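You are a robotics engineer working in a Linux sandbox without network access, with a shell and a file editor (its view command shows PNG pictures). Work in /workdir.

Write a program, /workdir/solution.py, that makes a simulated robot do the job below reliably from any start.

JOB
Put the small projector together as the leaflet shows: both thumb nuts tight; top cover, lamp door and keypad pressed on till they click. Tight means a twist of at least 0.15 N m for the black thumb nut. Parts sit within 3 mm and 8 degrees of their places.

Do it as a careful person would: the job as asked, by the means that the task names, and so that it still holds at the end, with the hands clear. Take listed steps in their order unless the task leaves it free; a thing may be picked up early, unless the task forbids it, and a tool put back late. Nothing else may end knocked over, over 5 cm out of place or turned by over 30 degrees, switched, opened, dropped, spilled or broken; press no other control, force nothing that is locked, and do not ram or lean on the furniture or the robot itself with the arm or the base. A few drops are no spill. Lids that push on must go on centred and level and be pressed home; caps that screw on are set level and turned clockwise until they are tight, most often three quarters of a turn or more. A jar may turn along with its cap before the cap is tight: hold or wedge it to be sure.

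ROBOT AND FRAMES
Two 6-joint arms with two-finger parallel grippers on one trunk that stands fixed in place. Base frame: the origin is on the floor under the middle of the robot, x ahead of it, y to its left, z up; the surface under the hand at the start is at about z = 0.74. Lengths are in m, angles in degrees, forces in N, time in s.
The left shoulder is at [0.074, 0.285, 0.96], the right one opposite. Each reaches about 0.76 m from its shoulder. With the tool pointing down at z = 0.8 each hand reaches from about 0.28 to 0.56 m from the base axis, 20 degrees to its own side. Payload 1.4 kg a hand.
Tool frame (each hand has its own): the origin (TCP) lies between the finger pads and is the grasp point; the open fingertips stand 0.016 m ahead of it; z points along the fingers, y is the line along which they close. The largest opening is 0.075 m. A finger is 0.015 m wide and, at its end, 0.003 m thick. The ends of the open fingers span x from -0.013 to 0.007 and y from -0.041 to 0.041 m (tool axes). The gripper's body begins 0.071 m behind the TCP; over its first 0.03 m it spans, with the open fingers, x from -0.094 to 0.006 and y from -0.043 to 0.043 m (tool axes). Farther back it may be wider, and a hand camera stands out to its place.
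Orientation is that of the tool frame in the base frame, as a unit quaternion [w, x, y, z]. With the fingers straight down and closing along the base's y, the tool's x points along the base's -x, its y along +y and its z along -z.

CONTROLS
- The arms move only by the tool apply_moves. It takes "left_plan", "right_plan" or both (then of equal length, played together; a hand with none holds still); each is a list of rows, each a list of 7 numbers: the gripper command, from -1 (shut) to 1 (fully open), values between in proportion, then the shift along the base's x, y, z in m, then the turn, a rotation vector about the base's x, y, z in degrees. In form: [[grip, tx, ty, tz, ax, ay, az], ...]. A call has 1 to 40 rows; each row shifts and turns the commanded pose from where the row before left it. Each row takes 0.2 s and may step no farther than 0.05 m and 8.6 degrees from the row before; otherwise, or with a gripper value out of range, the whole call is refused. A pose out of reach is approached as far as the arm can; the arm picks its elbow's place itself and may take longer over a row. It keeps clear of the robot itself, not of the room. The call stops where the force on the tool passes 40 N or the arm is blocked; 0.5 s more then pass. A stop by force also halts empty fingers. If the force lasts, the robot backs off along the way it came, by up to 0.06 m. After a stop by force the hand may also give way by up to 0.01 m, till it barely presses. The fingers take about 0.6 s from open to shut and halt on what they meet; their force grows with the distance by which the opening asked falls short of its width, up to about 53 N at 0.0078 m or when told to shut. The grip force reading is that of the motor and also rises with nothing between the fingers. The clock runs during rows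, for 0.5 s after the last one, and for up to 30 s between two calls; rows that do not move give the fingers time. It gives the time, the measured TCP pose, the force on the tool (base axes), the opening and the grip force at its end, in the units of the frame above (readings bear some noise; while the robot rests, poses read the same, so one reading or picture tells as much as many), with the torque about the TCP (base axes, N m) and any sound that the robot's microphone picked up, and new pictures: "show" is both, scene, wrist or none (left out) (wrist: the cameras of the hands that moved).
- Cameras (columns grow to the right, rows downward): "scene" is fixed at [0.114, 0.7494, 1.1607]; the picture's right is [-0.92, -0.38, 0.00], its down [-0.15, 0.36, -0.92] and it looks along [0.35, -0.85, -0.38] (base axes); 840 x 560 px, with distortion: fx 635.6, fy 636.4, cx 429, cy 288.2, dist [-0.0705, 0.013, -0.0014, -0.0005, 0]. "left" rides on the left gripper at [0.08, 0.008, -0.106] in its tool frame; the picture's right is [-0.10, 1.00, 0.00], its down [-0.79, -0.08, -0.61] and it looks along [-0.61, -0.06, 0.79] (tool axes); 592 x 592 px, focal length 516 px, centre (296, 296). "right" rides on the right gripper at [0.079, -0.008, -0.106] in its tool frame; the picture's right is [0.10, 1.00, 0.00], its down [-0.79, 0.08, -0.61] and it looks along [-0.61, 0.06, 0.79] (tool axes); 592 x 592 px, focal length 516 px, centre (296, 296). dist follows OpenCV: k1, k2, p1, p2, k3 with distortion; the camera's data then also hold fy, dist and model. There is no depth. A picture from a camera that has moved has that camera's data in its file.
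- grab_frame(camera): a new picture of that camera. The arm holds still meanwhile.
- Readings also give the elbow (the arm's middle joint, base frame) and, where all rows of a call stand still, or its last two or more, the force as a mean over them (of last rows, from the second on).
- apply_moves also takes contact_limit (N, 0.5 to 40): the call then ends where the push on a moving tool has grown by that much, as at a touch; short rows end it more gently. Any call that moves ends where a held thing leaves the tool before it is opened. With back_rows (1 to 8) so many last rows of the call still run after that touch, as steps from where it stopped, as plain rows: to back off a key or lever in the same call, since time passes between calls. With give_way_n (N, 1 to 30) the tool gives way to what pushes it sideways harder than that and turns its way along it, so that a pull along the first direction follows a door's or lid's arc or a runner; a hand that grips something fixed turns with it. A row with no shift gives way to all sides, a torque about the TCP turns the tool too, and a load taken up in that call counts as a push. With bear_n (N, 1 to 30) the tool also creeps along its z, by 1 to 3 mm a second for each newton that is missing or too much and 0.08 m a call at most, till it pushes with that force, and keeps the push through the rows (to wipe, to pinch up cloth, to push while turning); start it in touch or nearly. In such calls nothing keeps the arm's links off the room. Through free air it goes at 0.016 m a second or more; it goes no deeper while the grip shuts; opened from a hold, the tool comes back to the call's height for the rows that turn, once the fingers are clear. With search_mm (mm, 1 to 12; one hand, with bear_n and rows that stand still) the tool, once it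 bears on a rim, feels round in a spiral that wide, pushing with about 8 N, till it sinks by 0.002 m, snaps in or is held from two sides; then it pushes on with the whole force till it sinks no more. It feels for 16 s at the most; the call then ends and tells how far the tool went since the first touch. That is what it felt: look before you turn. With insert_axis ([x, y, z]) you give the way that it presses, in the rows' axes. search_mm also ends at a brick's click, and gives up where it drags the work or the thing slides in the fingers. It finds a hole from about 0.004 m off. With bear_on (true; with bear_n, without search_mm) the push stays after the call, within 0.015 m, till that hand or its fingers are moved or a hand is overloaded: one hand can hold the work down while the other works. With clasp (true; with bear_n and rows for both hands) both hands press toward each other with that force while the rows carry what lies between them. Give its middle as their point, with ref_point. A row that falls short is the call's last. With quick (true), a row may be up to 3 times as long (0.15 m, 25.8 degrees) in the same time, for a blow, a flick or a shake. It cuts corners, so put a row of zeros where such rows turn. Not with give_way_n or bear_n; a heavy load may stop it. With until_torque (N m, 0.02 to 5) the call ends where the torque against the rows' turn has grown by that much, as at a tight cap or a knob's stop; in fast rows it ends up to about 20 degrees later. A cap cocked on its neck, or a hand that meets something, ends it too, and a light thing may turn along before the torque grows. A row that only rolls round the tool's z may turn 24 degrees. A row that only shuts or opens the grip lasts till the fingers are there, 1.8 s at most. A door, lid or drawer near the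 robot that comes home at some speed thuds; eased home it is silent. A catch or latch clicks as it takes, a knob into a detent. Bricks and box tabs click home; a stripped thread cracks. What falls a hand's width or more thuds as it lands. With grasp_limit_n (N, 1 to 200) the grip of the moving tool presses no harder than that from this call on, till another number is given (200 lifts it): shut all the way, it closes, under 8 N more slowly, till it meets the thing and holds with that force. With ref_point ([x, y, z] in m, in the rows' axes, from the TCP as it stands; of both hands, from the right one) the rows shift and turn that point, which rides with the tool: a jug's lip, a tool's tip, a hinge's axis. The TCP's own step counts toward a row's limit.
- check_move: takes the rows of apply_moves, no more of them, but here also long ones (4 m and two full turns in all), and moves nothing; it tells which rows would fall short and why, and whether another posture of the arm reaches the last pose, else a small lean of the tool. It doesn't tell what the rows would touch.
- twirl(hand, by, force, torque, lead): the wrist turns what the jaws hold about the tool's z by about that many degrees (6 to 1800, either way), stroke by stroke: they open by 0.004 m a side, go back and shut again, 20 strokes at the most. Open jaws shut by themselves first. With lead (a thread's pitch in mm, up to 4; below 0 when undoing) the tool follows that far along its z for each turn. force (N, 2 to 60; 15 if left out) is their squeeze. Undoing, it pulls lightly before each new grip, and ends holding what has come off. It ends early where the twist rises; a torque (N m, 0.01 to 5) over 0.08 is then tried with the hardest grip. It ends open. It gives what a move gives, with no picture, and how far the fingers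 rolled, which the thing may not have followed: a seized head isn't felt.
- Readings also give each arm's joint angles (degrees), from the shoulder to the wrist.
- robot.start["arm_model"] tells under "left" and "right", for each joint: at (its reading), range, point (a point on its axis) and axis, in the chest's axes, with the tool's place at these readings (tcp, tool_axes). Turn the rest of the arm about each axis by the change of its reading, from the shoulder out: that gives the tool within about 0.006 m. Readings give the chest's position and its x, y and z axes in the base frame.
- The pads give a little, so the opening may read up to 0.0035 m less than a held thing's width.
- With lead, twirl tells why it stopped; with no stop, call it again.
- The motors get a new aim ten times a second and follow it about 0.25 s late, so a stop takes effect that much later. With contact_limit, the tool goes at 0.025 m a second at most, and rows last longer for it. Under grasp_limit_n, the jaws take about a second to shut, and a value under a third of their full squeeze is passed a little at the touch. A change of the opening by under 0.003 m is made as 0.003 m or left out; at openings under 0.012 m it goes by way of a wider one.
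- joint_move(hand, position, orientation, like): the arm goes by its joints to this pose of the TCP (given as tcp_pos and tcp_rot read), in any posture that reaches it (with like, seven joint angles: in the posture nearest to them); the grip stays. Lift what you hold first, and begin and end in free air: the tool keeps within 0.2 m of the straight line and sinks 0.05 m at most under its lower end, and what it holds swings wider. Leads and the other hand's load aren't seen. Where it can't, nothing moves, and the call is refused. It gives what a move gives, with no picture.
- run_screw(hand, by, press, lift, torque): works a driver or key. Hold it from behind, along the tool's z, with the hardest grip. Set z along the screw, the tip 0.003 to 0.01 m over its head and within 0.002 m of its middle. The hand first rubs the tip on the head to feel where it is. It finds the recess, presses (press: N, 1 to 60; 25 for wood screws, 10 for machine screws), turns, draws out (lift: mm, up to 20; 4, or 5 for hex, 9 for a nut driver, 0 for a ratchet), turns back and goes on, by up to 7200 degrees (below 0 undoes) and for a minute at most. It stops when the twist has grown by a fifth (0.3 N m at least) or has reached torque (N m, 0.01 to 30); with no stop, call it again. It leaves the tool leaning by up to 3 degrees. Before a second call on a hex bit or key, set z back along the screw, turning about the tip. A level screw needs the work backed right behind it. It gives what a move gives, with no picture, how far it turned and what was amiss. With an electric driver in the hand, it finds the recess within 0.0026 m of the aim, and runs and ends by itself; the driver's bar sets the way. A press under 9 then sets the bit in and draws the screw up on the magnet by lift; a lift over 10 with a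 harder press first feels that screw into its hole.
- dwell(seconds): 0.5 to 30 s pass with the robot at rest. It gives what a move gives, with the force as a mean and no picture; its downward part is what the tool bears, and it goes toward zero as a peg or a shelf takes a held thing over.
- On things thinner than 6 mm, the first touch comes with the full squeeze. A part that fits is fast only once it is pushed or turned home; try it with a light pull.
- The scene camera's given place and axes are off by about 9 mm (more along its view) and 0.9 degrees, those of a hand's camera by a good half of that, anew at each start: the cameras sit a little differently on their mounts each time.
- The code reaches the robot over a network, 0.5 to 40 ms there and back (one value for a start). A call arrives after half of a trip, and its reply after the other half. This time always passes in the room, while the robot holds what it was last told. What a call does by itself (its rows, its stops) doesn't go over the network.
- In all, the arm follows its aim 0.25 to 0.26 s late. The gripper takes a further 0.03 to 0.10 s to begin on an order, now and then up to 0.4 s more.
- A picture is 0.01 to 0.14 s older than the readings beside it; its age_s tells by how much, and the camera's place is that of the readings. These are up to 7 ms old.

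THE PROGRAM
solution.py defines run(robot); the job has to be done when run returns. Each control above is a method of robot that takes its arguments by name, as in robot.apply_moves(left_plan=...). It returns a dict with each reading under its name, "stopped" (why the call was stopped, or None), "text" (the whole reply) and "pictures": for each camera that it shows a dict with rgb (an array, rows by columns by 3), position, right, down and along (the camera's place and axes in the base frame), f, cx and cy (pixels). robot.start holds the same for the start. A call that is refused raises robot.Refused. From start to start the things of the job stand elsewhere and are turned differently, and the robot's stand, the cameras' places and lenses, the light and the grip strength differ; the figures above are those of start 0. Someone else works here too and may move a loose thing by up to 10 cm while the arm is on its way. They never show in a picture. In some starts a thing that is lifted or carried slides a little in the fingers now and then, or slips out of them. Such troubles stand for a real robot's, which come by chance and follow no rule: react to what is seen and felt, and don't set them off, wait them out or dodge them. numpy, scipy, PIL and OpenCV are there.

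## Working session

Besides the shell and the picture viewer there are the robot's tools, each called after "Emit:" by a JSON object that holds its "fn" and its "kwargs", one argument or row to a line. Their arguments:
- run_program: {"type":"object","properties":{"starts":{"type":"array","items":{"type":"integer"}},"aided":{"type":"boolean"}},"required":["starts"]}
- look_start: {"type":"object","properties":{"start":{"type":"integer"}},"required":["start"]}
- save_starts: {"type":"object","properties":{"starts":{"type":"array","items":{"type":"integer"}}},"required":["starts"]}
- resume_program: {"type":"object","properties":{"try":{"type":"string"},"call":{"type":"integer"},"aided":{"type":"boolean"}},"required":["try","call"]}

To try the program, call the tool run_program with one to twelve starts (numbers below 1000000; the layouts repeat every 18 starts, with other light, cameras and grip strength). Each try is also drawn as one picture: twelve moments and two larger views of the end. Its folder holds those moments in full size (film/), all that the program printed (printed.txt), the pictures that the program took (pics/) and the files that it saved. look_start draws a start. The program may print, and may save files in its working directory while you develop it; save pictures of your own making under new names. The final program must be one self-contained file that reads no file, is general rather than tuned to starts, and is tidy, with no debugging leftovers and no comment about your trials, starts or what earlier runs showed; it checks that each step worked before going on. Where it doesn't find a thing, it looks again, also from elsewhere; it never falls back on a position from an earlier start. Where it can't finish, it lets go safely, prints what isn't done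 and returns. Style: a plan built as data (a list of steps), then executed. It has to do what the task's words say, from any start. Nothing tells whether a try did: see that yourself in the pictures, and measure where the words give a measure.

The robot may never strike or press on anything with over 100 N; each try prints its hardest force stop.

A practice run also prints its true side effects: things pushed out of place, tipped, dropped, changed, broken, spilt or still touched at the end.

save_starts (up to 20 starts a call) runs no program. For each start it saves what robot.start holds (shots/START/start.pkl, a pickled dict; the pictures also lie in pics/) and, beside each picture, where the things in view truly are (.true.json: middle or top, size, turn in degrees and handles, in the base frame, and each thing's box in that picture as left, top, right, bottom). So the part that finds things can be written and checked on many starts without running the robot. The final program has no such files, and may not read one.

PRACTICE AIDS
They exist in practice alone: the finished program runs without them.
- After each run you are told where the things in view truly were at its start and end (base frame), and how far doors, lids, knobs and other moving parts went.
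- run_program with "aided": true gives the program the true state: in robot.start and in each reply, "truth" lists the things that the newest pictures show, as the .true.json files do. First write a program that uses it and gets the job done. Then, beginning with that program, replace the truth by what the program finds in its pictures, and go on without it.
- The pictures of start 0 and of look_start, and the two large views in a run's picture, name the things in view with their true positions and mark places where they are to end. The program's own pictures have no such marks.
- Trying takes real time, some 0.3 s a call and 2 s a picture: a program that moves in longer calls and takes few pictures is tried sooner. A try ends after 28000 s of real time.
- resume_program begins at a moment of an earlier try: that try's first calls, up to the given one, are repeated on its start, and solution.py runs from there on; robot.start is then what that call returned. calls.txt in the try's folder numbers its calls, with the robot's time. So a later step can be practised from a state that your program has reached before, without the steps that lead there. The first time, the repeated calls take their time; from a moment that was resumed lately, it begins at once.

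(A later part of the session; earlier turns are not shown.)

```bash
cd /workdir; cat dev/vis.py dev/mcase.py dev/mcase2.py dev/mv1.py mont.py crop.py dev/err2.py; cat layouts.txt | head -60
```

```text
import pickle,sys,time
np.set_printoptions(precision=2,suppress=True,linewidth=170)
def camT(pic): return pose(pic['position'],Rotation.from_matrix(np.array([pic['right'],pic['down'],pic['along']]).T).as_matrix())
def overlay(view,items,others=(),crop=True,zoom=2,pad=25,flip=True,box_=None,size=None,gamma=0.8):
    im=(255*np.clip(view.rgb/255,0,1)**gamma).astype(np.uint8)[:,:,::-1]
    os_=[Outline(view,s,T,[o for o in list(others)+list(items) if o[1] is not T],most=3000) for s,T in items]
    pts=np.vstack([o.spots for o in os_]+[np.zeros((0,2))])
    lo=np.zeros(2,int);hi=np.array(view.size)
    if crop and len(pts): lo=np.maximum(pts.min(0)-pad,0).astype(int);hi=np.minimum(pts.max(0)+pad,view.size).astype(int)
    if box_ is not None: lo,hi=np.array(box_[:2]),np.array(box_[2:])
    if size: zoom=size/max(hi-lo)
    im=cv2.resize(im[lo[1]:hi[1],lo[0]:hi[0]],None,fx=zoom,fy=zoom,interpolation=cv2.INTER_CUBIC)
    for o in os_:
        if not len(o): continue
        o.search(4); m=np.abs(o.found)+9*(o.quality<0.15); m=m.min(1)
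        for p,mm in zip(o.spots,m):
            cv2.circle(im,tuple(int(v) for v in ((p-lo+0.5)*zoom-0.5)*16),14,(0,255,0) if mm<0.8 else (0,255,255) if mm<1.8 else (0,0,255),-1,cv2.LINE_AA,4)
    return im[::-1,::-1].copy() if flip else im
def sheet(path,ims,cols,labels=None):
    H=max(i.shape[0] for i in ims);W=max(i.shape[1] for i in ims)
    ims=[cv2.copyMakeBorder(i,0,H-i.shape[0],0,W-i.shape[1],0) for i in ims]
    for i,l in zip(ims,labels or []): cv2.putText(i,str(l),(4,16),0,0.5,(255,0,255),2)
    while len(ims)%cols: ims.append(np.zeros_like(ims[0]))
    cv2.imwrite(path,np.vstack([np.hstack(ims[i:i+cols]) for i in range(0,len(ims),cols)]))
def refine(build,params,free,obs,rounds=3,reach=6,sd=2.0,others=lambda i:()):
    """obs: list of [view,T,prior,expected]; fits params (dict) and poses together"""
    p0=dict(params)
    for r in range(rounds):
        shape=build(params); n=len(free)
        dv=[]
        for k in free:
            s2=build({**params,k:params[k]+0.01}); dv.append((s2.corners-shape.corners)/0.01)
        H=np.zeros((n+6*len(obs),)*2);data=[]
        for i,(view,T,prior,exp) in enumerate(obs):
            o=Outline(view,shape,T,others(i),most=2500); o.search(reach if r<rounds-1 else 3)
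            D=np.zeros((len(o),3,n))
            for si in np.unique(o.solid):
                m=o.solid==si; a=shape.starts[si]; c=shape.solids[si].corners
                X=np.c_[c-c.mean(0),np.ones(len(c))]; W=np.c_[o.points[m]-c.mean(0),np.ones(m.sum())]@np.linalg.pinv(X)
                for j in range(n): D[m,:,j]=W@dv[j][a:a+len(c)]
            data.append((o,o.points.copy(),D))
        dp=np.zeros(n)
        for spread in ((3,2,2,1.5,1) if r<rounds-1 else (1.5,1,1)):
            H[:]=0;g=np.zeros(len(H))
            for i,((view,T,prior,exp),(o,P,D)) in enumerate(zip(obs,data)):
                o.points=P+D@dp; R=view.camera[:3,:3]
                miss,w,seen,sl=o.misses(inv(view.camera)@T,spread); sl=sl@R.T
                J=np.c_[np.einsum('nc,ncj->nj',sl@T[:3,:3],D),sl/1000,np.radians(np.cross(carry(view.camera,seen)-T[:3,3],sl))]
                ix=np.r_[0:n,n+6*i:n+6*i+6]; H[np.ix_(ix,ix)]+=(J.T*w)@J; g[ix]+=(J.T*w)@miss
                jx=ix[n:]; H[np.ix_(jx,jx)]+=prior; g[jx]-=prior@twist(T,exp)
            H[range(n),range(n)]+=1/sd**2; g[:n]-=(np.array([params[k]-p0[k] for k in free])+dp)/sd**2
            x=np.linalg.solve(H,g); dp+=x[:n]
            for i,ob in enumerate(obs): ob[1]=twisted(ob[1],x[n+6*i:n+6*i+6])
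        params={**params,**{k:params[k]+dp[j] for j,k in enumerate(free)}}
    s=np.sqrt(np.diag(np.linalg.inv(H)))[:n]
    print('  '.join(f'{k}={params[k]:.2f}'+(f'({s[j]:.1f})' if s[j]>0.1 else '') for j,k in enumerate(free)))
    return params
for f in ('src/a_geom.py','src/b_solids.py','src/d_fit.py','dev/vis.py'): exec(open(f).read())
L=pickle.load(open('shots0.pkl','rb'))
G=(165,165,168)
LAB=dict(mains=(20,35,33,8.2,(170,135,60)),optics=(34,-29,21,7.5,(105,105,108)),wheel=(-8,-29,5,15.5,(45,45,45)),filter=(85,-28,6,18.5,(215,215,205)),speaker=(88,36,6.7,13,(90,65,45)),
 ballast=(-60,63,22,4,(140,40,40)),blower=(-66,27,17,8,(55,80,160)),lamp=(-47,-34.5,17,7.5,(225,100,45)),fan=(-89.5,-30,8,19,(45,45,45)))
P=dict(floor=3,wall=2.4,top=20,n0=13,n1=55)
for k,v in LAB.items(): P.update({k+'_x':v[0],k+'_y':v[1],k+'_w':v[2],k+'_h':v[3]})
def build(p):
    f,w,t=p['floor'],p['wall'],p['top']
    S=[box(105,75,(0,f),G)]
    S+=[box((-105,105),(75-w,75),(f,t),G,.4),box((-105,p['n0']),(-75,-75+w),(f,t),G,.4),box((p['n1'],105),(-75,-75+w),(f,t),G,.4)]
    S+=[box((s*105,s*(105-w)),75,(f,t),G,.4) for s in(-1,1)]
    for k,v in LAB.items(): S.append(box((p[k+'_x']-p[k+'_w'],p[k+'_x']+p[k+'_w']),(p[k+'_y']-p[k+'_h'],p[k+'_y']+p[k+'_h']),(f,f+.1),v[4]))
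    return Shape(S)
def fingermask(hand):
    s=1 if hand=='right' else -1
    def poly(pts):
        return Solid([((296+s*(u-296))-296)*100/516*np.array([1,0])+np.array([0,(v-296)*100/516]) for u,v in pts],100,100.4,(45,45,45))
    return Shape([poly([(148,208),(168,212),(166,275),(140,450),(-5,450),(-5,360)]),poly([(402,240),(422,232),(600,380),(600,560),(398,560)]),poly([(-5,430),(275,445),(275,600),(-5,600)]),poly([(-5,500),(600,515),(600,600),(-5,600)])])
if __name__=='__main__':
    Tc=flat(0.421,-0.072,0.74,-96); shape=build(P); obs=[]
    for i in list(range(11))+[36,37,38]:
        l=L[i];C=camT(l['pic']); v=View(l['pic'],C,[(fingermask(l['hand']),C)])
        t=time.time()
        fs=[fit_pose(v,shape,flat(0.421,-0.072,0.74,-96+dy),belief(20,5),reach=70) for dy in (-4,0,4)]
        f=max(fs,key=lambda f:f.share); f=fit_pose(v,shape,f.T,belief(20,5))
        print(i,round(f.share,2),f.count,twist(f.T,Tc),v.gain,round(time.time()-t,2)); obs.append([v,f.T,belief(20,5),Tc])
    P=refine(build,P,list(P),obs,rounds=4,reach=10)
    pickle.dump((P,[o[1] for o in obs]),open('case_fit.pkl','wb'))
    shape=build(P)
    sheet('v/a.jpg',[overlay(o[0],[(shape,o[1])],zoom=1.5,box_=(0,0,592,440)) for o in (obs[2],obs[3],obs[8],obs[11])],2)
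exec(open('dev/mcase.py').read().split("if __name__")[0])
_,Ts=pickle.load(open('case_fit.pkl','rb'))
G=(175,178,180)
LAB=dict(mains=(20,36,34,8,(160,135,70)),optics=(35,-28,22,8,(110,112,115)),wheel=(-8,-28,5.5,16,(55,58,58)),filter=(88,-28,6.5,19,(215,220,210)),speaker=(90,36,7.5,12,(90,75,60)),
 ballast=(-60,63,22,4,(130,50,50)),blower=(-66,28,17,8,(65,90,155)),lamp=(-46,-34,17,8,(215,110,65)),fan=(-88,-30,8,19,(50,52,52)))
P=dict(floor=3,wall=3,top=18.5,t=2.5,leg=6,uleg=4,pw=2.5,px=99,py=69,ph=24,sr=2.4,sh=48,br=4,bh=5,s0=-30,s1=70,sy=36)
BR=dict(mains=(40.7,25.7,5),optics=(28.7,22.7,6),lamp=(23.7,23.7,6),blower=(23.7,23.7,5),wheel=(4.7,22.7,10),fan=(8.2,25.7,10),filter=(5.7,25.7,10),speaker=(6.7,18.7,10),ballast=(28.7,2.7,10))
for k,v in BR.items(): P.update({k+'_a':v[0],k+'_b':v[1],k+'_h':v[2]})
def build(p):
    f,w,t=p['floor'],p['wall'],p['top']
    S=[box(105,75,(0,f),G,.5)]
    S+=[box((-105,105),(75-w,75),(f,t),G,.5),box((-105,14),(-75,-75+w),(f,t),G,.5),box((56,105),(-75,-75+w),(f,t),G,.5)]
    S+=[box((s*105,s*(105-w)),75,(f,t),G,.5) for s in(-1,1)]
    for k,(x,y,a,b,c) in LAB.items():
        S.append(box((x-a,x+a),(y-b,y+b),(f,f+.1),c))
        a,b,h,t=p[k+'_a'],p[k+'_b'],p[k+'_h'],p['t']; lx=ly=p['leg']
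        if k in('wheel','fan','filter','speaker'): lx,ly=a,p['uleg']
        if k=='ballast': lx,ly=p['uleg'],b
        for sx in(-1,1):
            for sy in(-1,1):
                S.append(box((x+sx*a,x+sx*(a+t)),(y+sy*(b-ly),y+sy*(b+t)),(f,f+h),G,.5))
                S.append(box((x+sx*(a-lx),x+sx*(a+t)),(y+sy*b,y+sy*(b+t)),(f,f+h),G,.5))
    for sx in(-1,1):
        for sy in(-1,1): S.append(box((sx*(p['px']-p['pw']),sx*(p['px']+p['pw'])),(sy*(p['py']-p['pw']),sy*(p['py']+p['pw'])),(f,p['ph']),G,.8))
    for x in (p['s0'],p['s1']):
        S+=[rod((x,p['sy']),p['br'],(f,p['bh']),G),rod((x,p['sy']),p['sr'],(f,p['sh']),(200,200,200))]
    return Shape(S)
obs=[];Tc=flat(0.421,-0.072,0.74,-96)
for i,T in zip(list(range(11))+[36,37],Ts):
    l=L[i];C=camT(l['pic']); obs.append([View(l['pic'],C,[(fingermask(l['hand']),C)]),T,belief(20,5),Tc])
P=refine(build,P,[k for k in P if k!='floor'],obs,rounds=5,reach=6)
pickle.dump((P,[o[1] for o in obs]),open('case_fit2.pkl','wb'))
shape=build(P)
sheet('v/a.jpg',[overlay(obs[3][0],[(shape,obs[3][1])],zoom=3.2,box_=(170,20,470,380)),overlay(obs[8][0],[(shape,obs[8][1])],zoom=3.2,box_=(130,0,430,360))],2)
import pickle
np.set_printoptions(precision=3,suppress=True,linewidth=170)
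def quat_R(q): return Rotation.from_quat([q[1],q[2],q[3],q[0]]).as_matrix()
def tool(yaw,tilt=0,roll=0): return rz(yaw)@ry(-tilt)@rx(roll)@DOWN
def reach(side,T):
    u=posture_of(side,T);q=joints_of(side,T)
    return np.hypot(u[1],u[2])<0.511 and np.all(q>JOINT_LOW+2) and np.all(q<JOINT_HIGH-2)
class Arm1:
    def __init__(s,robot,hand):
        s.r=robot;s.h=hand;s.side=SIDES[hand];s.upd(robot.start);s.cmd=s.T.copy();s.g=1
    def upd(s,o):
        s.o=o;s.T=pose(o[s.h+'_tcp_pos'],quat_R(o[s.h+'_tcp_rot']));s.q=np.delete(o[s.h+'_joint angles'],2)
    def rows(s,path):
        rows=[];A=s.cmd
        for B in path:
            d=B[:3,3]-A[:3,3];w=turn_of(B[:3,:3]@A[:3,:3].T)
            n=int(max(1,np.ceil(length(d)/0.049),np.ceil(length(w)/8.5)))
            rows+=[[float(x) for x in (s.g,*(d/n),*(w/n))]]*n;A=B
        return rows
    def run(s,path,hold=0,**kw):
        rows=s.rows(path)+[[s.g,0,0,0,0,0,0]]*hold
        for i in range(0,len(rows),40):
            o=s.r.apply_moves(**{s.h+'_plan':rows[i:i+40]},**kw);s.upd(o)
            extra=[k for k in o if not any(k.startswith(p) for p in('left_','right_','chest','truth','pictures','text','stopped','time_s'))and 'allow a turn' not in k]
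            if extra or o['stopped']: print('   !',o['stopped'],{k:o[k] for k in extra})
        s.cmd=path[-1].copy()
        d,a=gap_between(s.T,s.cmd)
        if d>0.012 or a>3: print('resync',d,a); s.cmd=s.T.copy()
        return o
    def travel(s,T,floor=0.86,**kw):
        A=raised(s.cmd,max(0,floor-s.cmd[2,3]));B=raised(T,max(0,floor-T[2,3]))
        u,v=posture_of(s.side,A),posture_of(s.side,B)
        n=int(np.ceil(max(1,np.abs(u-v)[[0,3,4,5]].max()/6.5,gap_between(A,B)[0]/0.04)))
        path=[A] if A[2,3]>s.cmd[2,3]+1e-4 else []
        for t in np.linspace(0,1,n+1)[1:]:
            w=u+(v-u)*t; w[2]+=max(0,floor-pose_of(s.side,w)[2,3]); w[1]=min(w[1],np.sqrt(0.512**2-w[2]**2))
            path.append(pose_of(s.side,w))
        return s.run(path+[T],**kw)
import sys,cv2,numpy as np
out=sys.argv[1]; cols=int(sys.argv[2]); sc=float(sys.argv[3]); fs=sys.argv[4:]
ims=[]
for f in fs:
    rot=f.endswith('@'); f=f.rstrip('@')
    im=cv2.imread(f)
    if rot: im=im[::-1,::-1].copy()
    if sc!=1: im=cv2.resize(im,None,fx=sc,fy=sc,interpolation=cv2.INTER_CUBIC if sc>1 else cv2.INTER_AREA)
    cv2.putText(im,f.split('/')[-1][:-4],(4,16),0,0.55,(0,255,255),2); ims.append(im)
H=max(i.shape[0] for i in ims);W=max(i.shape[1] for i in ims)
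ims=[cv2.copyMakeBorder(i,0,H-i.shape[0],0,W-i.shape[1],0) for i in ims]
while len(ims)%cols: ims.append(np.zeros_like(ims[0]))
cv2.imwrite(out,np.vstack([np.hstack(ims[i:i+cols]) for i in range(0,len(ims),cols)]))
import sys,cv2,numpy as np,pickle
sys.path.insert(0,'dev')
from base import *
L=pickle.load(open('shots1.pkl','rb'))
out=sys.argv[1]; ids=[int(a) for a in sys.argv[2:]]
ims=[]
for i in ids:
    im=L[i]['pic']['rgb'][0:290,130:450,::-1]
    im=cv2.resize(im,None,fx=1.25,fy=1.25,interpolation=cv2.INTER_CUBIC)
    im=(255*(im/255.)**0.8).astype(np.uint8)[::-1,::-1].copy()
    cv2.putText(im,str(i),(4,16),0,0.55,(0,255,255),2); ims.append(im)
while len(ims)%5: ims.append(np.zeros_like(ims[0]))
cv2.imwrite(out,np.vstack([np.hstack(ims[i:i+5]) for i in range(0,len(ims),5)]))
for f in ('src/a_geom.py','src/b_solids.py','src/d_fit.py','dev/vis.py'): exec(open(f).read())
from scipy.optimize import least_squares
E=pickle.load(open('err.pkl','rb'))
def levers(side,q):
    "gravity torque proxies about joints"
    def pe(q):
        T=tool_of(side,q); w=ry(q[1])@(0,0,.264); w2=w+ry(q[1]+q[2]-90)@(.245,0,.06)
        return 1.0*carry(T,[-0.044,0,-0.12])[2]+0.8*w2[2]+1.2*w[2]
    return np.array([(pe(q+np.eye(6)[j]*0.1)-pe(q))/np.radians(0.1) for j in range(6)])
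for s,D in E.items():
  for h,side in SIDES.items():
    d=[x for x in D if x['hand']==h and x['share']>0.75]
    for x in d:
        x['qq']=joints_of(side,x['T']); x['X']=inv(x['T'])@x['C']; x['tau']=levers(side,x['qq']); x['e']=x['qq']-joints_of(side,x['cmd'])
    for name,use in (('offs+mount',[1,0,0,0]),('+grav',[1,1,0,0]),('+grav+lash',[1,1,1,0]),('+all',[1,1,1,1])):
        def res(p,raw=False):
            r=[]
            for x in d:
                q=x['qq']+p[0:6]+use[1]*p[6:12]*x['tau']+use[2]*p[12:18]*np.tanh(x['e']/0.08)
                T=tool_of(side,q)
                if use[3]: T=twisted(T,np.r_[0,0,0,p[27:30]]); T=shifted(T,(turn(p[27:30])-np.eye(3))@(T[:3,3]-shoulder(side)))
                X=twisted(x['X'],p[18:24])
                Tc=twisted(x['Tc'],np.array([p[24],p[25],p[30],0,0,p[26]]))
                seen=T@X@inv(x['C'])@x['fit']
                tw=twist(seen,Tc); r.append(tw if raw else tw/[.5,.5,.5,.15,.15,.15])
            if raw: return np.array(r)
            return np.r_[np.ravel(r),p[:6]/3,p[6:12]/10,p[12:18]/.5,p[18:21]/4,p[21:24]/.6,p[24:26]/.4,p[26]/.3,p[27:30]/.5,p[30]/3]
        o=least_squares(res,np.zeros(31),loss='soft_l1'); p=o.x
        print(s,h,name,'rms',np.sqrt((res(p,True)**2).mean(0)))
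        if name=='+grav+lash': print('      off',p[:6],'grav',p[6:12],'lash',p[12:18],'\n      mount',p[18:24],'case',p[24:27],p[30].round(1))
START 0 [0.2697, 0.0316, 0.9595] [0.2876, -0.1703, 1.0176] [0.114  0.7494 1.1607] [ 0.3533 -0.8527 -0.3848] [-0.0, -0.0001, 0.9599]
    projector bottom case [0.421, -0.072, 0.764] -96.0 [0.74, 0.788] {}
    optical unit [0.386, -0.263, 0.761] 63.0 [0.74, 0.783] {}
    colour wheel cassette [0.275, -0.355, 0.771] 0.0 [0.748, 0.794] {}
    lamp cartridge [0.458, -0.535, 0.764] 36.0 [0.74, 0.788] {}
    exhaust fan [0.565, -0.481, 0.765] -16.0 [0.74, 0.79] {}
    lamp blower [0.558, -0.351, 0.748] 33.0 [0.74, 0.756] {}
    ballast card [0.303, -0.2, 0.758] -75.0 [0.74, 0.776] {}
    mains board [0.432, -0.411, 0.752] 102.0 [0.74, 0.763] {}
    small loudspeaker [0.499, -0.239, 0.755] 51.0 [0.74, 0.77] {}
    pleated filter [0.275, -0.271, 0.769] 0.0 [0.748, 0.79] {}
    video board [0.316, 0.122, 0.748] -92.0 [0.74, 0.756] {}
    board spacer [0.57, -0.13, 0.752] -97.0 [0.74, 0.764] {}
    board spacer [0.307, -0.001, 0.752] -175.0 [0.74, 0.764] {}
    black thumb nut [0.539, -0.036, 0.749] -8.0 [0.74, 0.758] {}
    black thumb nut [0.29, 0.217, 0.749] -119.0 [0.74, 0.758] {}
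    projector top cover [0.451, 0.198, 0.761] 81.0 [0.74, 0.783] {}
START 1 [0.29, 0.1653, 0.9927] [0.3194, -0.0991, 0.9581] [0.3369 0.9934 1.0784] [ 0.4312 -0.8664 -0.2517] [0.0001, -0.0, 0.9599]
    projector bottom case [0.685, 0.088, 0.764] -107.0 [0.74, 0.788] {}
    optical unit [0.619, -0.088, 0.761] -85.0 [0.74, 0.783] {}
    colour wheel cassette [0.474, -0.106, 0.771] 3.0 [0.748, 0.794] {}
    lamp cartridge [0.64, -0.369, 0.764] 122.0 [0.74, 0.788] {}
    exhaust fan [0.727, -0.098, 0.765] 117.0 [0.74, 0.79] {}
    lamp blower [0.543, -0.357, 0.748] 70.0 [0.74, 0.756] {}
    ballast card [0.582, -0.25, 0.758] 68.0 [0.74, 0.776] {}
    mains board [0.668, -0.231, 0.752] -6.0 [0.74, 0.763] {}
    small loudspeaker [0.534, 0.1, 0.755] 141.0 [0.74, 0.77] {}
    pleated filter [0.47, -0.022, 0.769] 3.0 [0.748, 0.79] {}
    video board [0.533, 0.298, 0.748] -96.0 [0.74, 0.756] {}
    board spacer [0.505, 0.141, 0.752] 110.0 [0.74, 0.764] {}
    board spacer [0.502, -0.287, 0.752] -167.0 [0.74, 0.764] {}
    black thumb nut [0.467, 0.078, 0.749] -27.0 [0.74, 0.758] {}
    black thumb nut [0.439, 0.145, 0.749] -86.0 [0.74, 0.758] {}
    projector top cover [0.792, 0.364, 0.761] 159.0 [0.74, 0.783] {}
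START 2 [0.2946, 0.4058, 0.9565] [0.3181, -0.2831, 0.9584] [ 0.0314 -0.9215  1.2008] [ 0.4431  0.7751 -0.4505] [0.0, -0.0, 0.9601]
    projector bottom case [0.545, -0.1, 0.764] -90.0 [0.74, 0.788] {}
    optical unit [0.699, -0.087, 0.761] 41.0 [0.74, 0.783] {}
    colour wheel cassette [0.447, -0.358, 0.771] 3.0 [0.748, 0.794] {}
    lamp cartridge [0.401, -0.574, 0.764] -111.0 [0.74, 0.788] {}
    exhaust fan [0.407, -0.226, 0.765] 28.0 [0.74, 0.79] {}
    lamp blower [0.603, -0.474, 0.748] 122.0 [0.74, 0.756] {}
    ballast card [0.732, -0.295, 0.758] -15.0 [0.74, 0.776] {}
    mains board [0.567, -0.352, 0.752] 7.0 [0.74, 0.763] {}
    small loudspeaker [0.534, -0.232, 0.755] 1.0 [0.74, 0.77] {}
    pleated filter [0.443, -0.274, 0.769] 3.0 [0.748, 0.79] {}
    video board [0.508, 0.1, 0.748] -109.0 [0.74, 0.756] {}
    board spacer [0.409, -0.078, 0.752] -41.0 [0.74, 0.764] {}
    board spacer [0.529, -0.284, 0.752] 72.0 [0.74, 0.764] {}
    black thumb nut [0.406, -0.03, 0.749] -151.0 [0.74, 0.758] {}
    black thumb nut [0.416, 0.272, 0.749] -77.0 [0.74, 0.758] {}
    projector top cover [0.685, 0.142, 0.761] -81.0 [0.74, 0.783] {}
START 3 [0.2703, 0.0458, 0.959] [0.2306, -0.5007, 0.9576] [ 0.1612 -1.3603  1.1735] [ 0.2421  0.9376 -0.2497] [-0.0, -0.0002, 0.96]
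    projector bottom case [0.575, -0.094, 0.764] -89.0 [0.74, 0.788] {}
    optical unit [0.674, -0.269, 0.761] 61.0 [0.74, 0.783] {}
    colour wheel cassette [0.411, -0.353, 0.771] 2.0 [0.748, 0.794] {}
    lamp cartridge [0.521, -0.295, 0.764] 138.0 [0.74, 0.788] {}
    exhaust fan [0.564, -0.382, 0.765] -15.0 [0.74, 0.79] {}
    lamp blower [0.609, -0.511, 0.748] 108.0 [0.74, 0.756] {}
    ballast card [0.388, -0.518, 0.758] 4.0 [0.74, 0.776] {}
    mains board [0.726, -0.388, 0.752] 30.0 [0.74, 0.763] {}
```

View /workdir/start0/pics/000_scene.png

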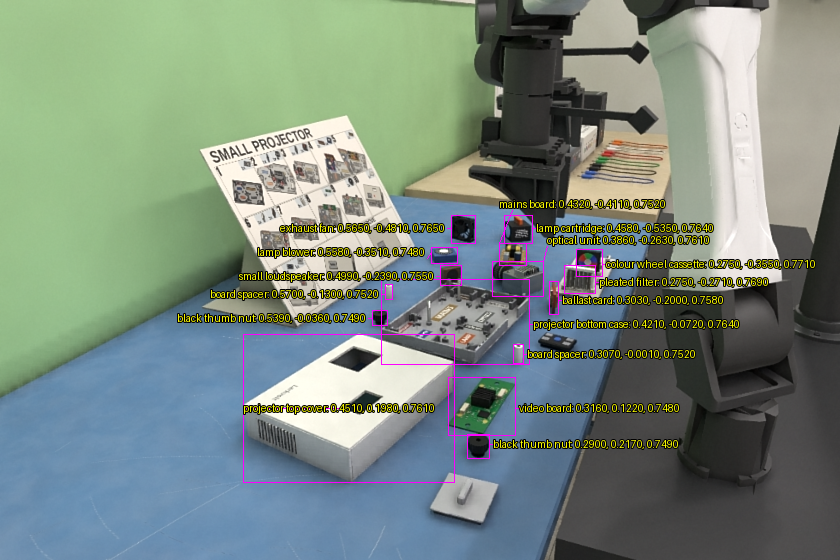

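```bash
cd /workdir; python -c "
import pickle,cv2,numpy as np
L=pickle.load(open('shots6.pkl','rb'))
print([(i,l['name'],l['hand']) for i,l in enumerate(L) if l['name'] in ('fingers','other')])
print(L[-1].keys(), L[-1]['pic'].keys())
ims=[l['pic']['rgb'][:,:,::-1] for l in L if l['name'] in ('fingers','other')]
ims=[(255*(i/255.)**0.7).astype(np.uint8) for i in ims]
while len(ims)%3: ims.append(ims[0]*0)
cv2.imwrite('v/a.jpg',np.vstack([np.hstack(ims[i:i+3]) for i in range(0,len(ims),3)]))
"; cat dev/e5.py; ls runs
```

```text
[(48, 'fingers', 'left'), (49, 'fingers', 'left'), (50, 'fingers', 'left'), (51, 'fingers', 'left'), (52, 'fingers', 'left'), (53, 'other', 'right'), (54, 'other', 'right')]
dict_keys(['name', 'hand', 'pic', 'p', 'rot', 'q', 'truth', 'cmd', 'opening', 'F', 'left']) dict_keys(['position', 'right', 'down', 'along', 'f', 'cx', 'cy', 'age_s', 'rgb'])
def run(robot):
    A={h:Arm1(robot,h) for h in SIDES}
    T=robot.start['truth']; log=[]; rng=np.random.default_rng(1)
    case=[t for t in T if 'case' in t['name']][0]; c=np.array(case['centre']); first=c[0]<0.45
    def grab(h,name):
        a=A[h];o=a.o;g=robot.grab_frame(camera=h)
        log.append(dict(name=name,hand=h,pic=g['pictures'][h],p=o[h+'_tcp_pos'],rot=o[h+'_tcp_rot'],q=o[h+'_joint angles'],truth=g['truth'],cmd=a.cmd,opening=o[h+'_opening'],F=o[h+'_contact_force']))
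    for h in ('right','left'):
        other='left' if h=='right' else 'right'
        A[other].travel(pose([0.3,0.5*SIDES[other],0.96],tool(20*SIDES[other])))
        a=A[h];n=0
        rad=np.degrees(np.arctan2(c[1]-0.3*SIDES[h],c[0]-0.06))
        for k in range(5000):
            R=tool(rad+rng.uniform(-110,110),rng.uniform(-20,40),rng.uniform(-12,12)); z=rng.uniform(0.83,0.95)
            cam=R@[0.08,0,-0.106]; ray=R@ry(-rng.uniform(22,30))@[0,0,1.]
            aim=c+[*rng.uniform(-.03,.03,2),-0.02]
            p=aim-ray*(z+cam[2]-aim[2])/-ray[2]-cam; P=pose(p,R)
            if not reach(a.side,P) or (p+cam)[0]<0.23 or ray[2]>-0.5: continue
            a.travel(P,hold=1); grab(h,'case'); n+=1
            if n%6==0:
                q=joints_of(a.side,P)
                for s in(1,-1):
                    a.run([tool_of(a.side,q+s*np.array([2,-2,2,2,2,2])),tool_of(a.side,q+s*np.array([2,-2,2,2,2,2])),P],hold=1); grab(h,'case')
            if n>=18: break
    if first:
        a=A['left']; a.travel(pose([0.5,0.25,0.83],tool(0,0)))
        for g in (1,0.5,0,-0.5,-1):
            a.g=g; a.run([a.cmd],hold=4); grab('left','fingers')
        a.g=1
        a.travel(pose([0.42,0.13,0.93],tool(0,0)),hold=3)
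        b=A['right']
        for P in (pose([0.40,-0.06,0.98],tool(80,35)),pose([0.33,-0.02,0.98],tool(60,35)),pose([0.48,-0.04,0.98],tool(110,35))):
            if reach(-1,P): b.travel(P); grab('right','other'); log[-1]['left']=(b.o['left_tcp_pos'],b.o['left_tcp_rot'])
        a.travel(pose([0.3,0.5,0.96],tool(20)))
    pickle.dump(log,open('shots.pkl','wb'))
002_start1
003_start0
004_start0
005_start0
006_start0
007_start6
007_start8
```

View /workdir/v/a.jpg

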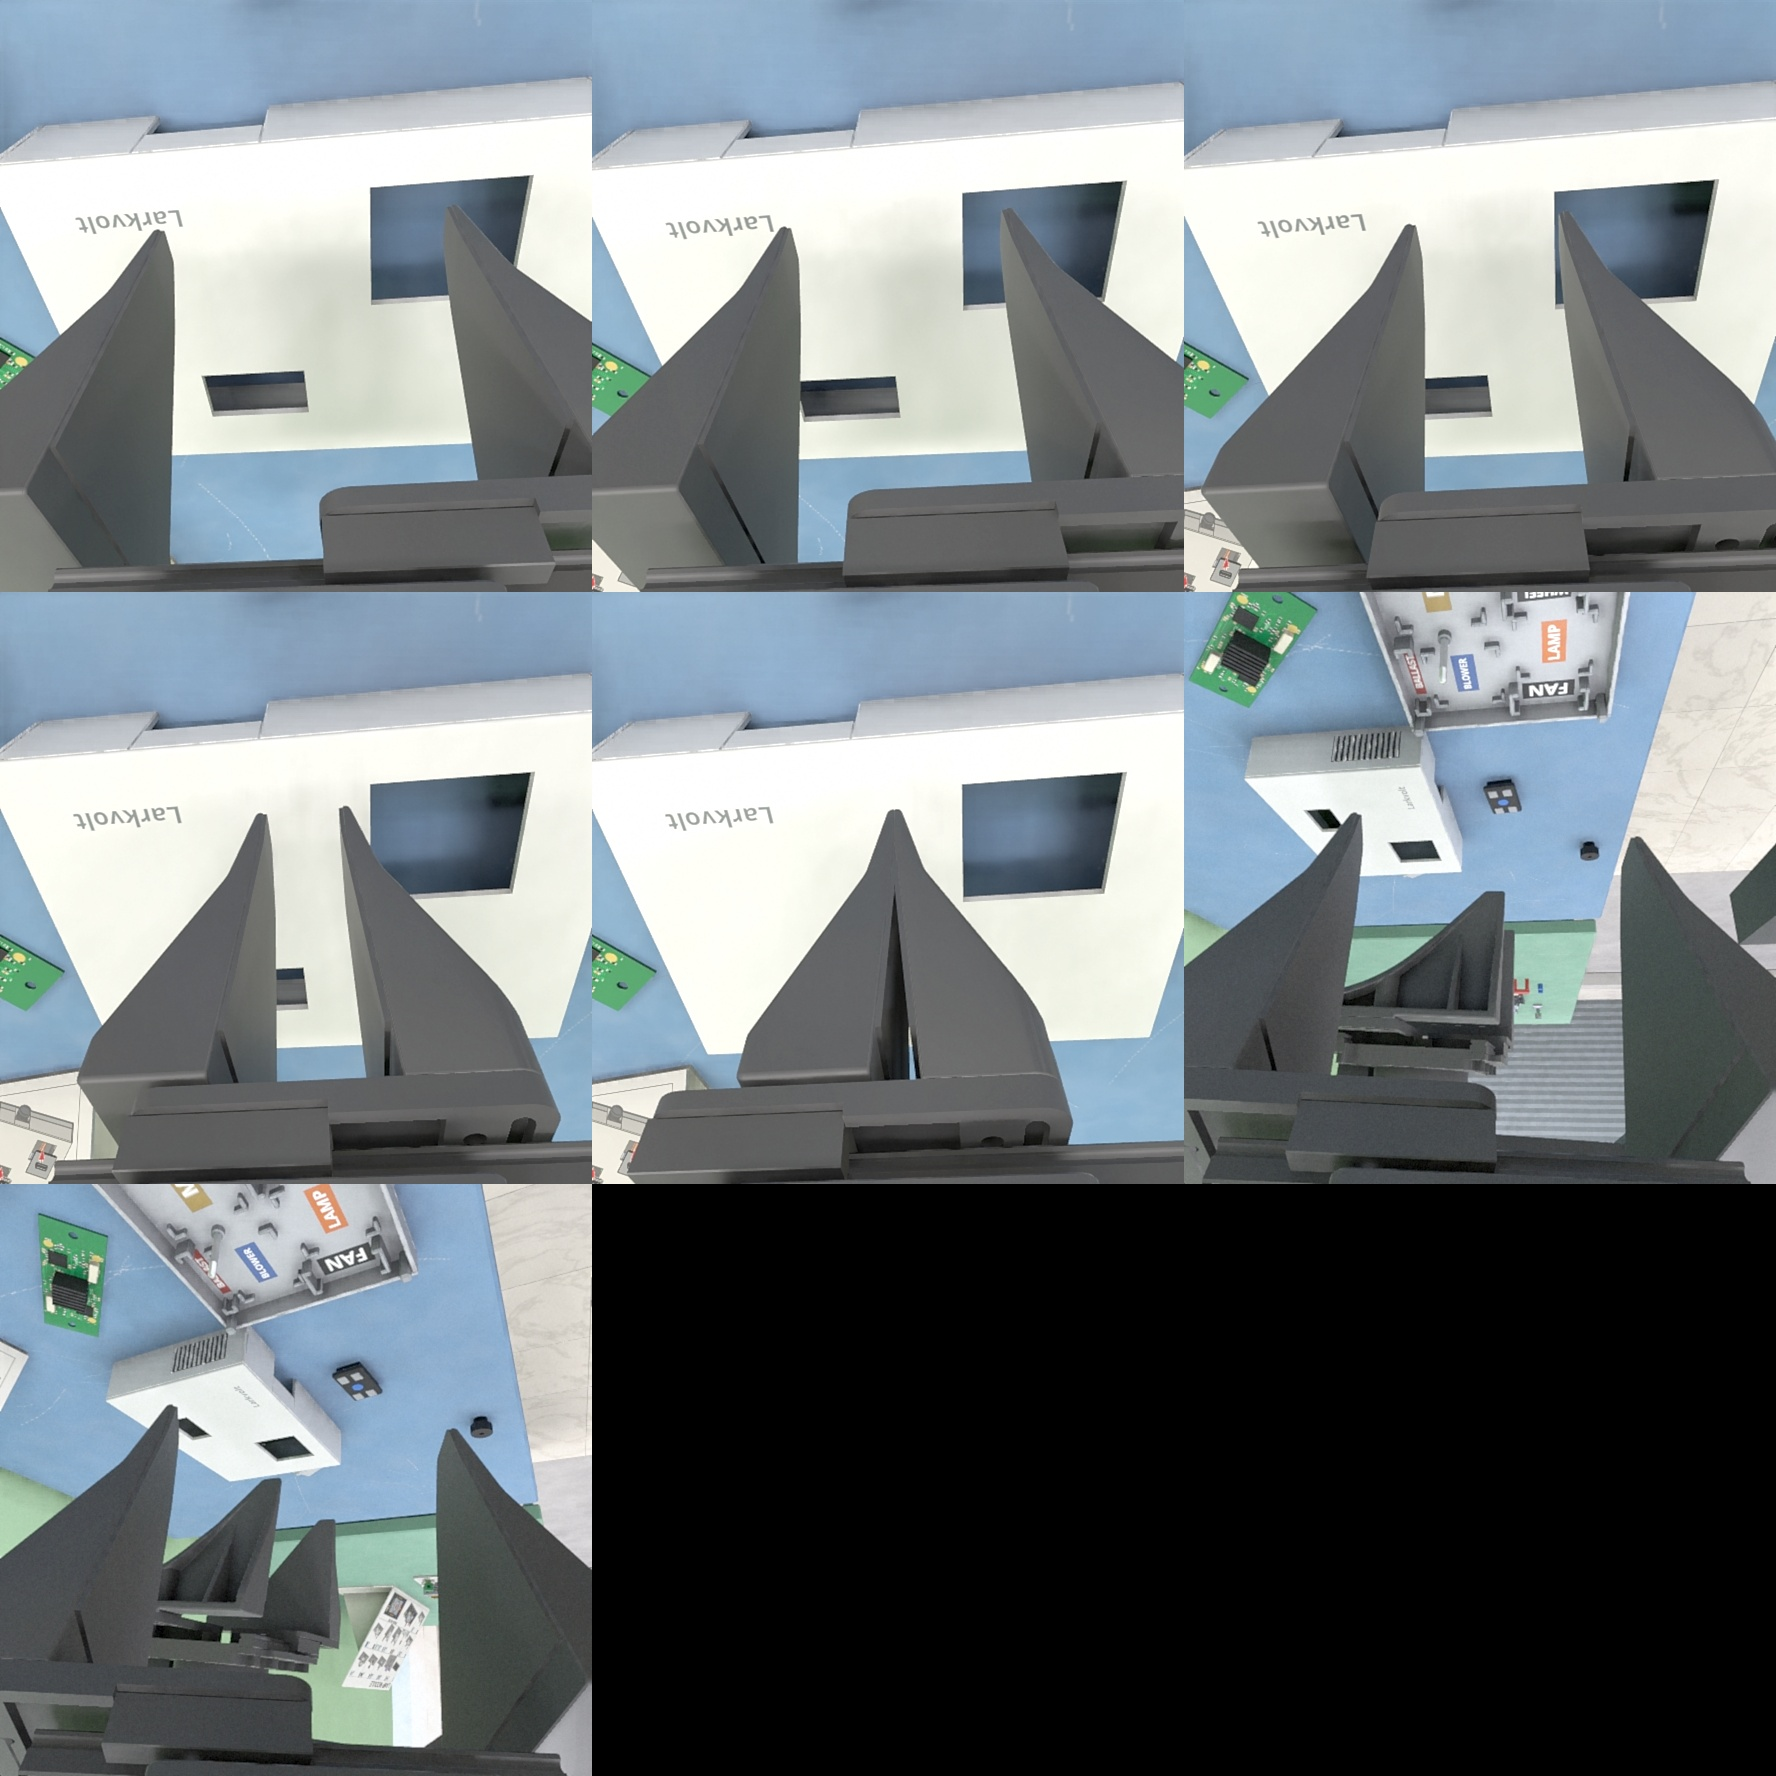

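```bash
cd /workdir; python -c "
import pickle,cv2,numpy as np
L=pickle.load(open('shots6.pkl','rb'))
def c(i,x0,y0,x1,y1,z,g=0.55):
    im=L[i]['pic']['rgb'][y0:y1,x0:x1,::-1]
    im=cv2.resize(im,None,fx=z,fy=z,interpolation=cv2.INTER_CUBIC); im=(255*(im/255.)**g).astype(np.uint8)
    for x in range((x0+9)//10*10,x1,10):
        cv2.line(im,(int((x-x0+.5)*z),0),(int((x-x0+.5)*z),6),(0,0,255)); 
        if x%20==0: cv2.putText(im,str(x),(int((x-x0)*z)-10,18),0,0.35,(0,0,255),1)
    for y in range((y0+9)//10*10,y1,10):
        cv2.line(im,(0,int((y-y0+.5)*z)),(6,int((y-y0+.5)*z)),(0,0,255)); 
        if y%20==0: cv2.putText(im,str(y),(8,int((y-y0)*z)+6),0,0.35,(0,0,255),1)
    return im
a=np.hstack([c(48,90,215,190,335,5),c(48,430,195,530,315,5),c(52,250,205,350,325,5)])
b=c(53,140,290,340,490,3.5); d=c(54,140,280,340,480,3.5)
b=np.hstack([b,d,np.zeros((700,100,3),np.uint8)])
cv2.imwrite('v/a.jpg',np.vstack([a,b]))
print([l['opening'] for l in L[48:53]])
"; ls shots/3 shots/3/* | head -20
```

```text
[0.075, 0.056, 0.038, 0.019, 0.0]
shots/3/start.pkl

shots/3:
pics
start.pkl

shots/3/pics:
000_left.json
000_left.png
000_left.true.json
000_right.json
000_right.png
000_right.true.json
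000_scene.json
000_scene.png
000_scene.true.json
```

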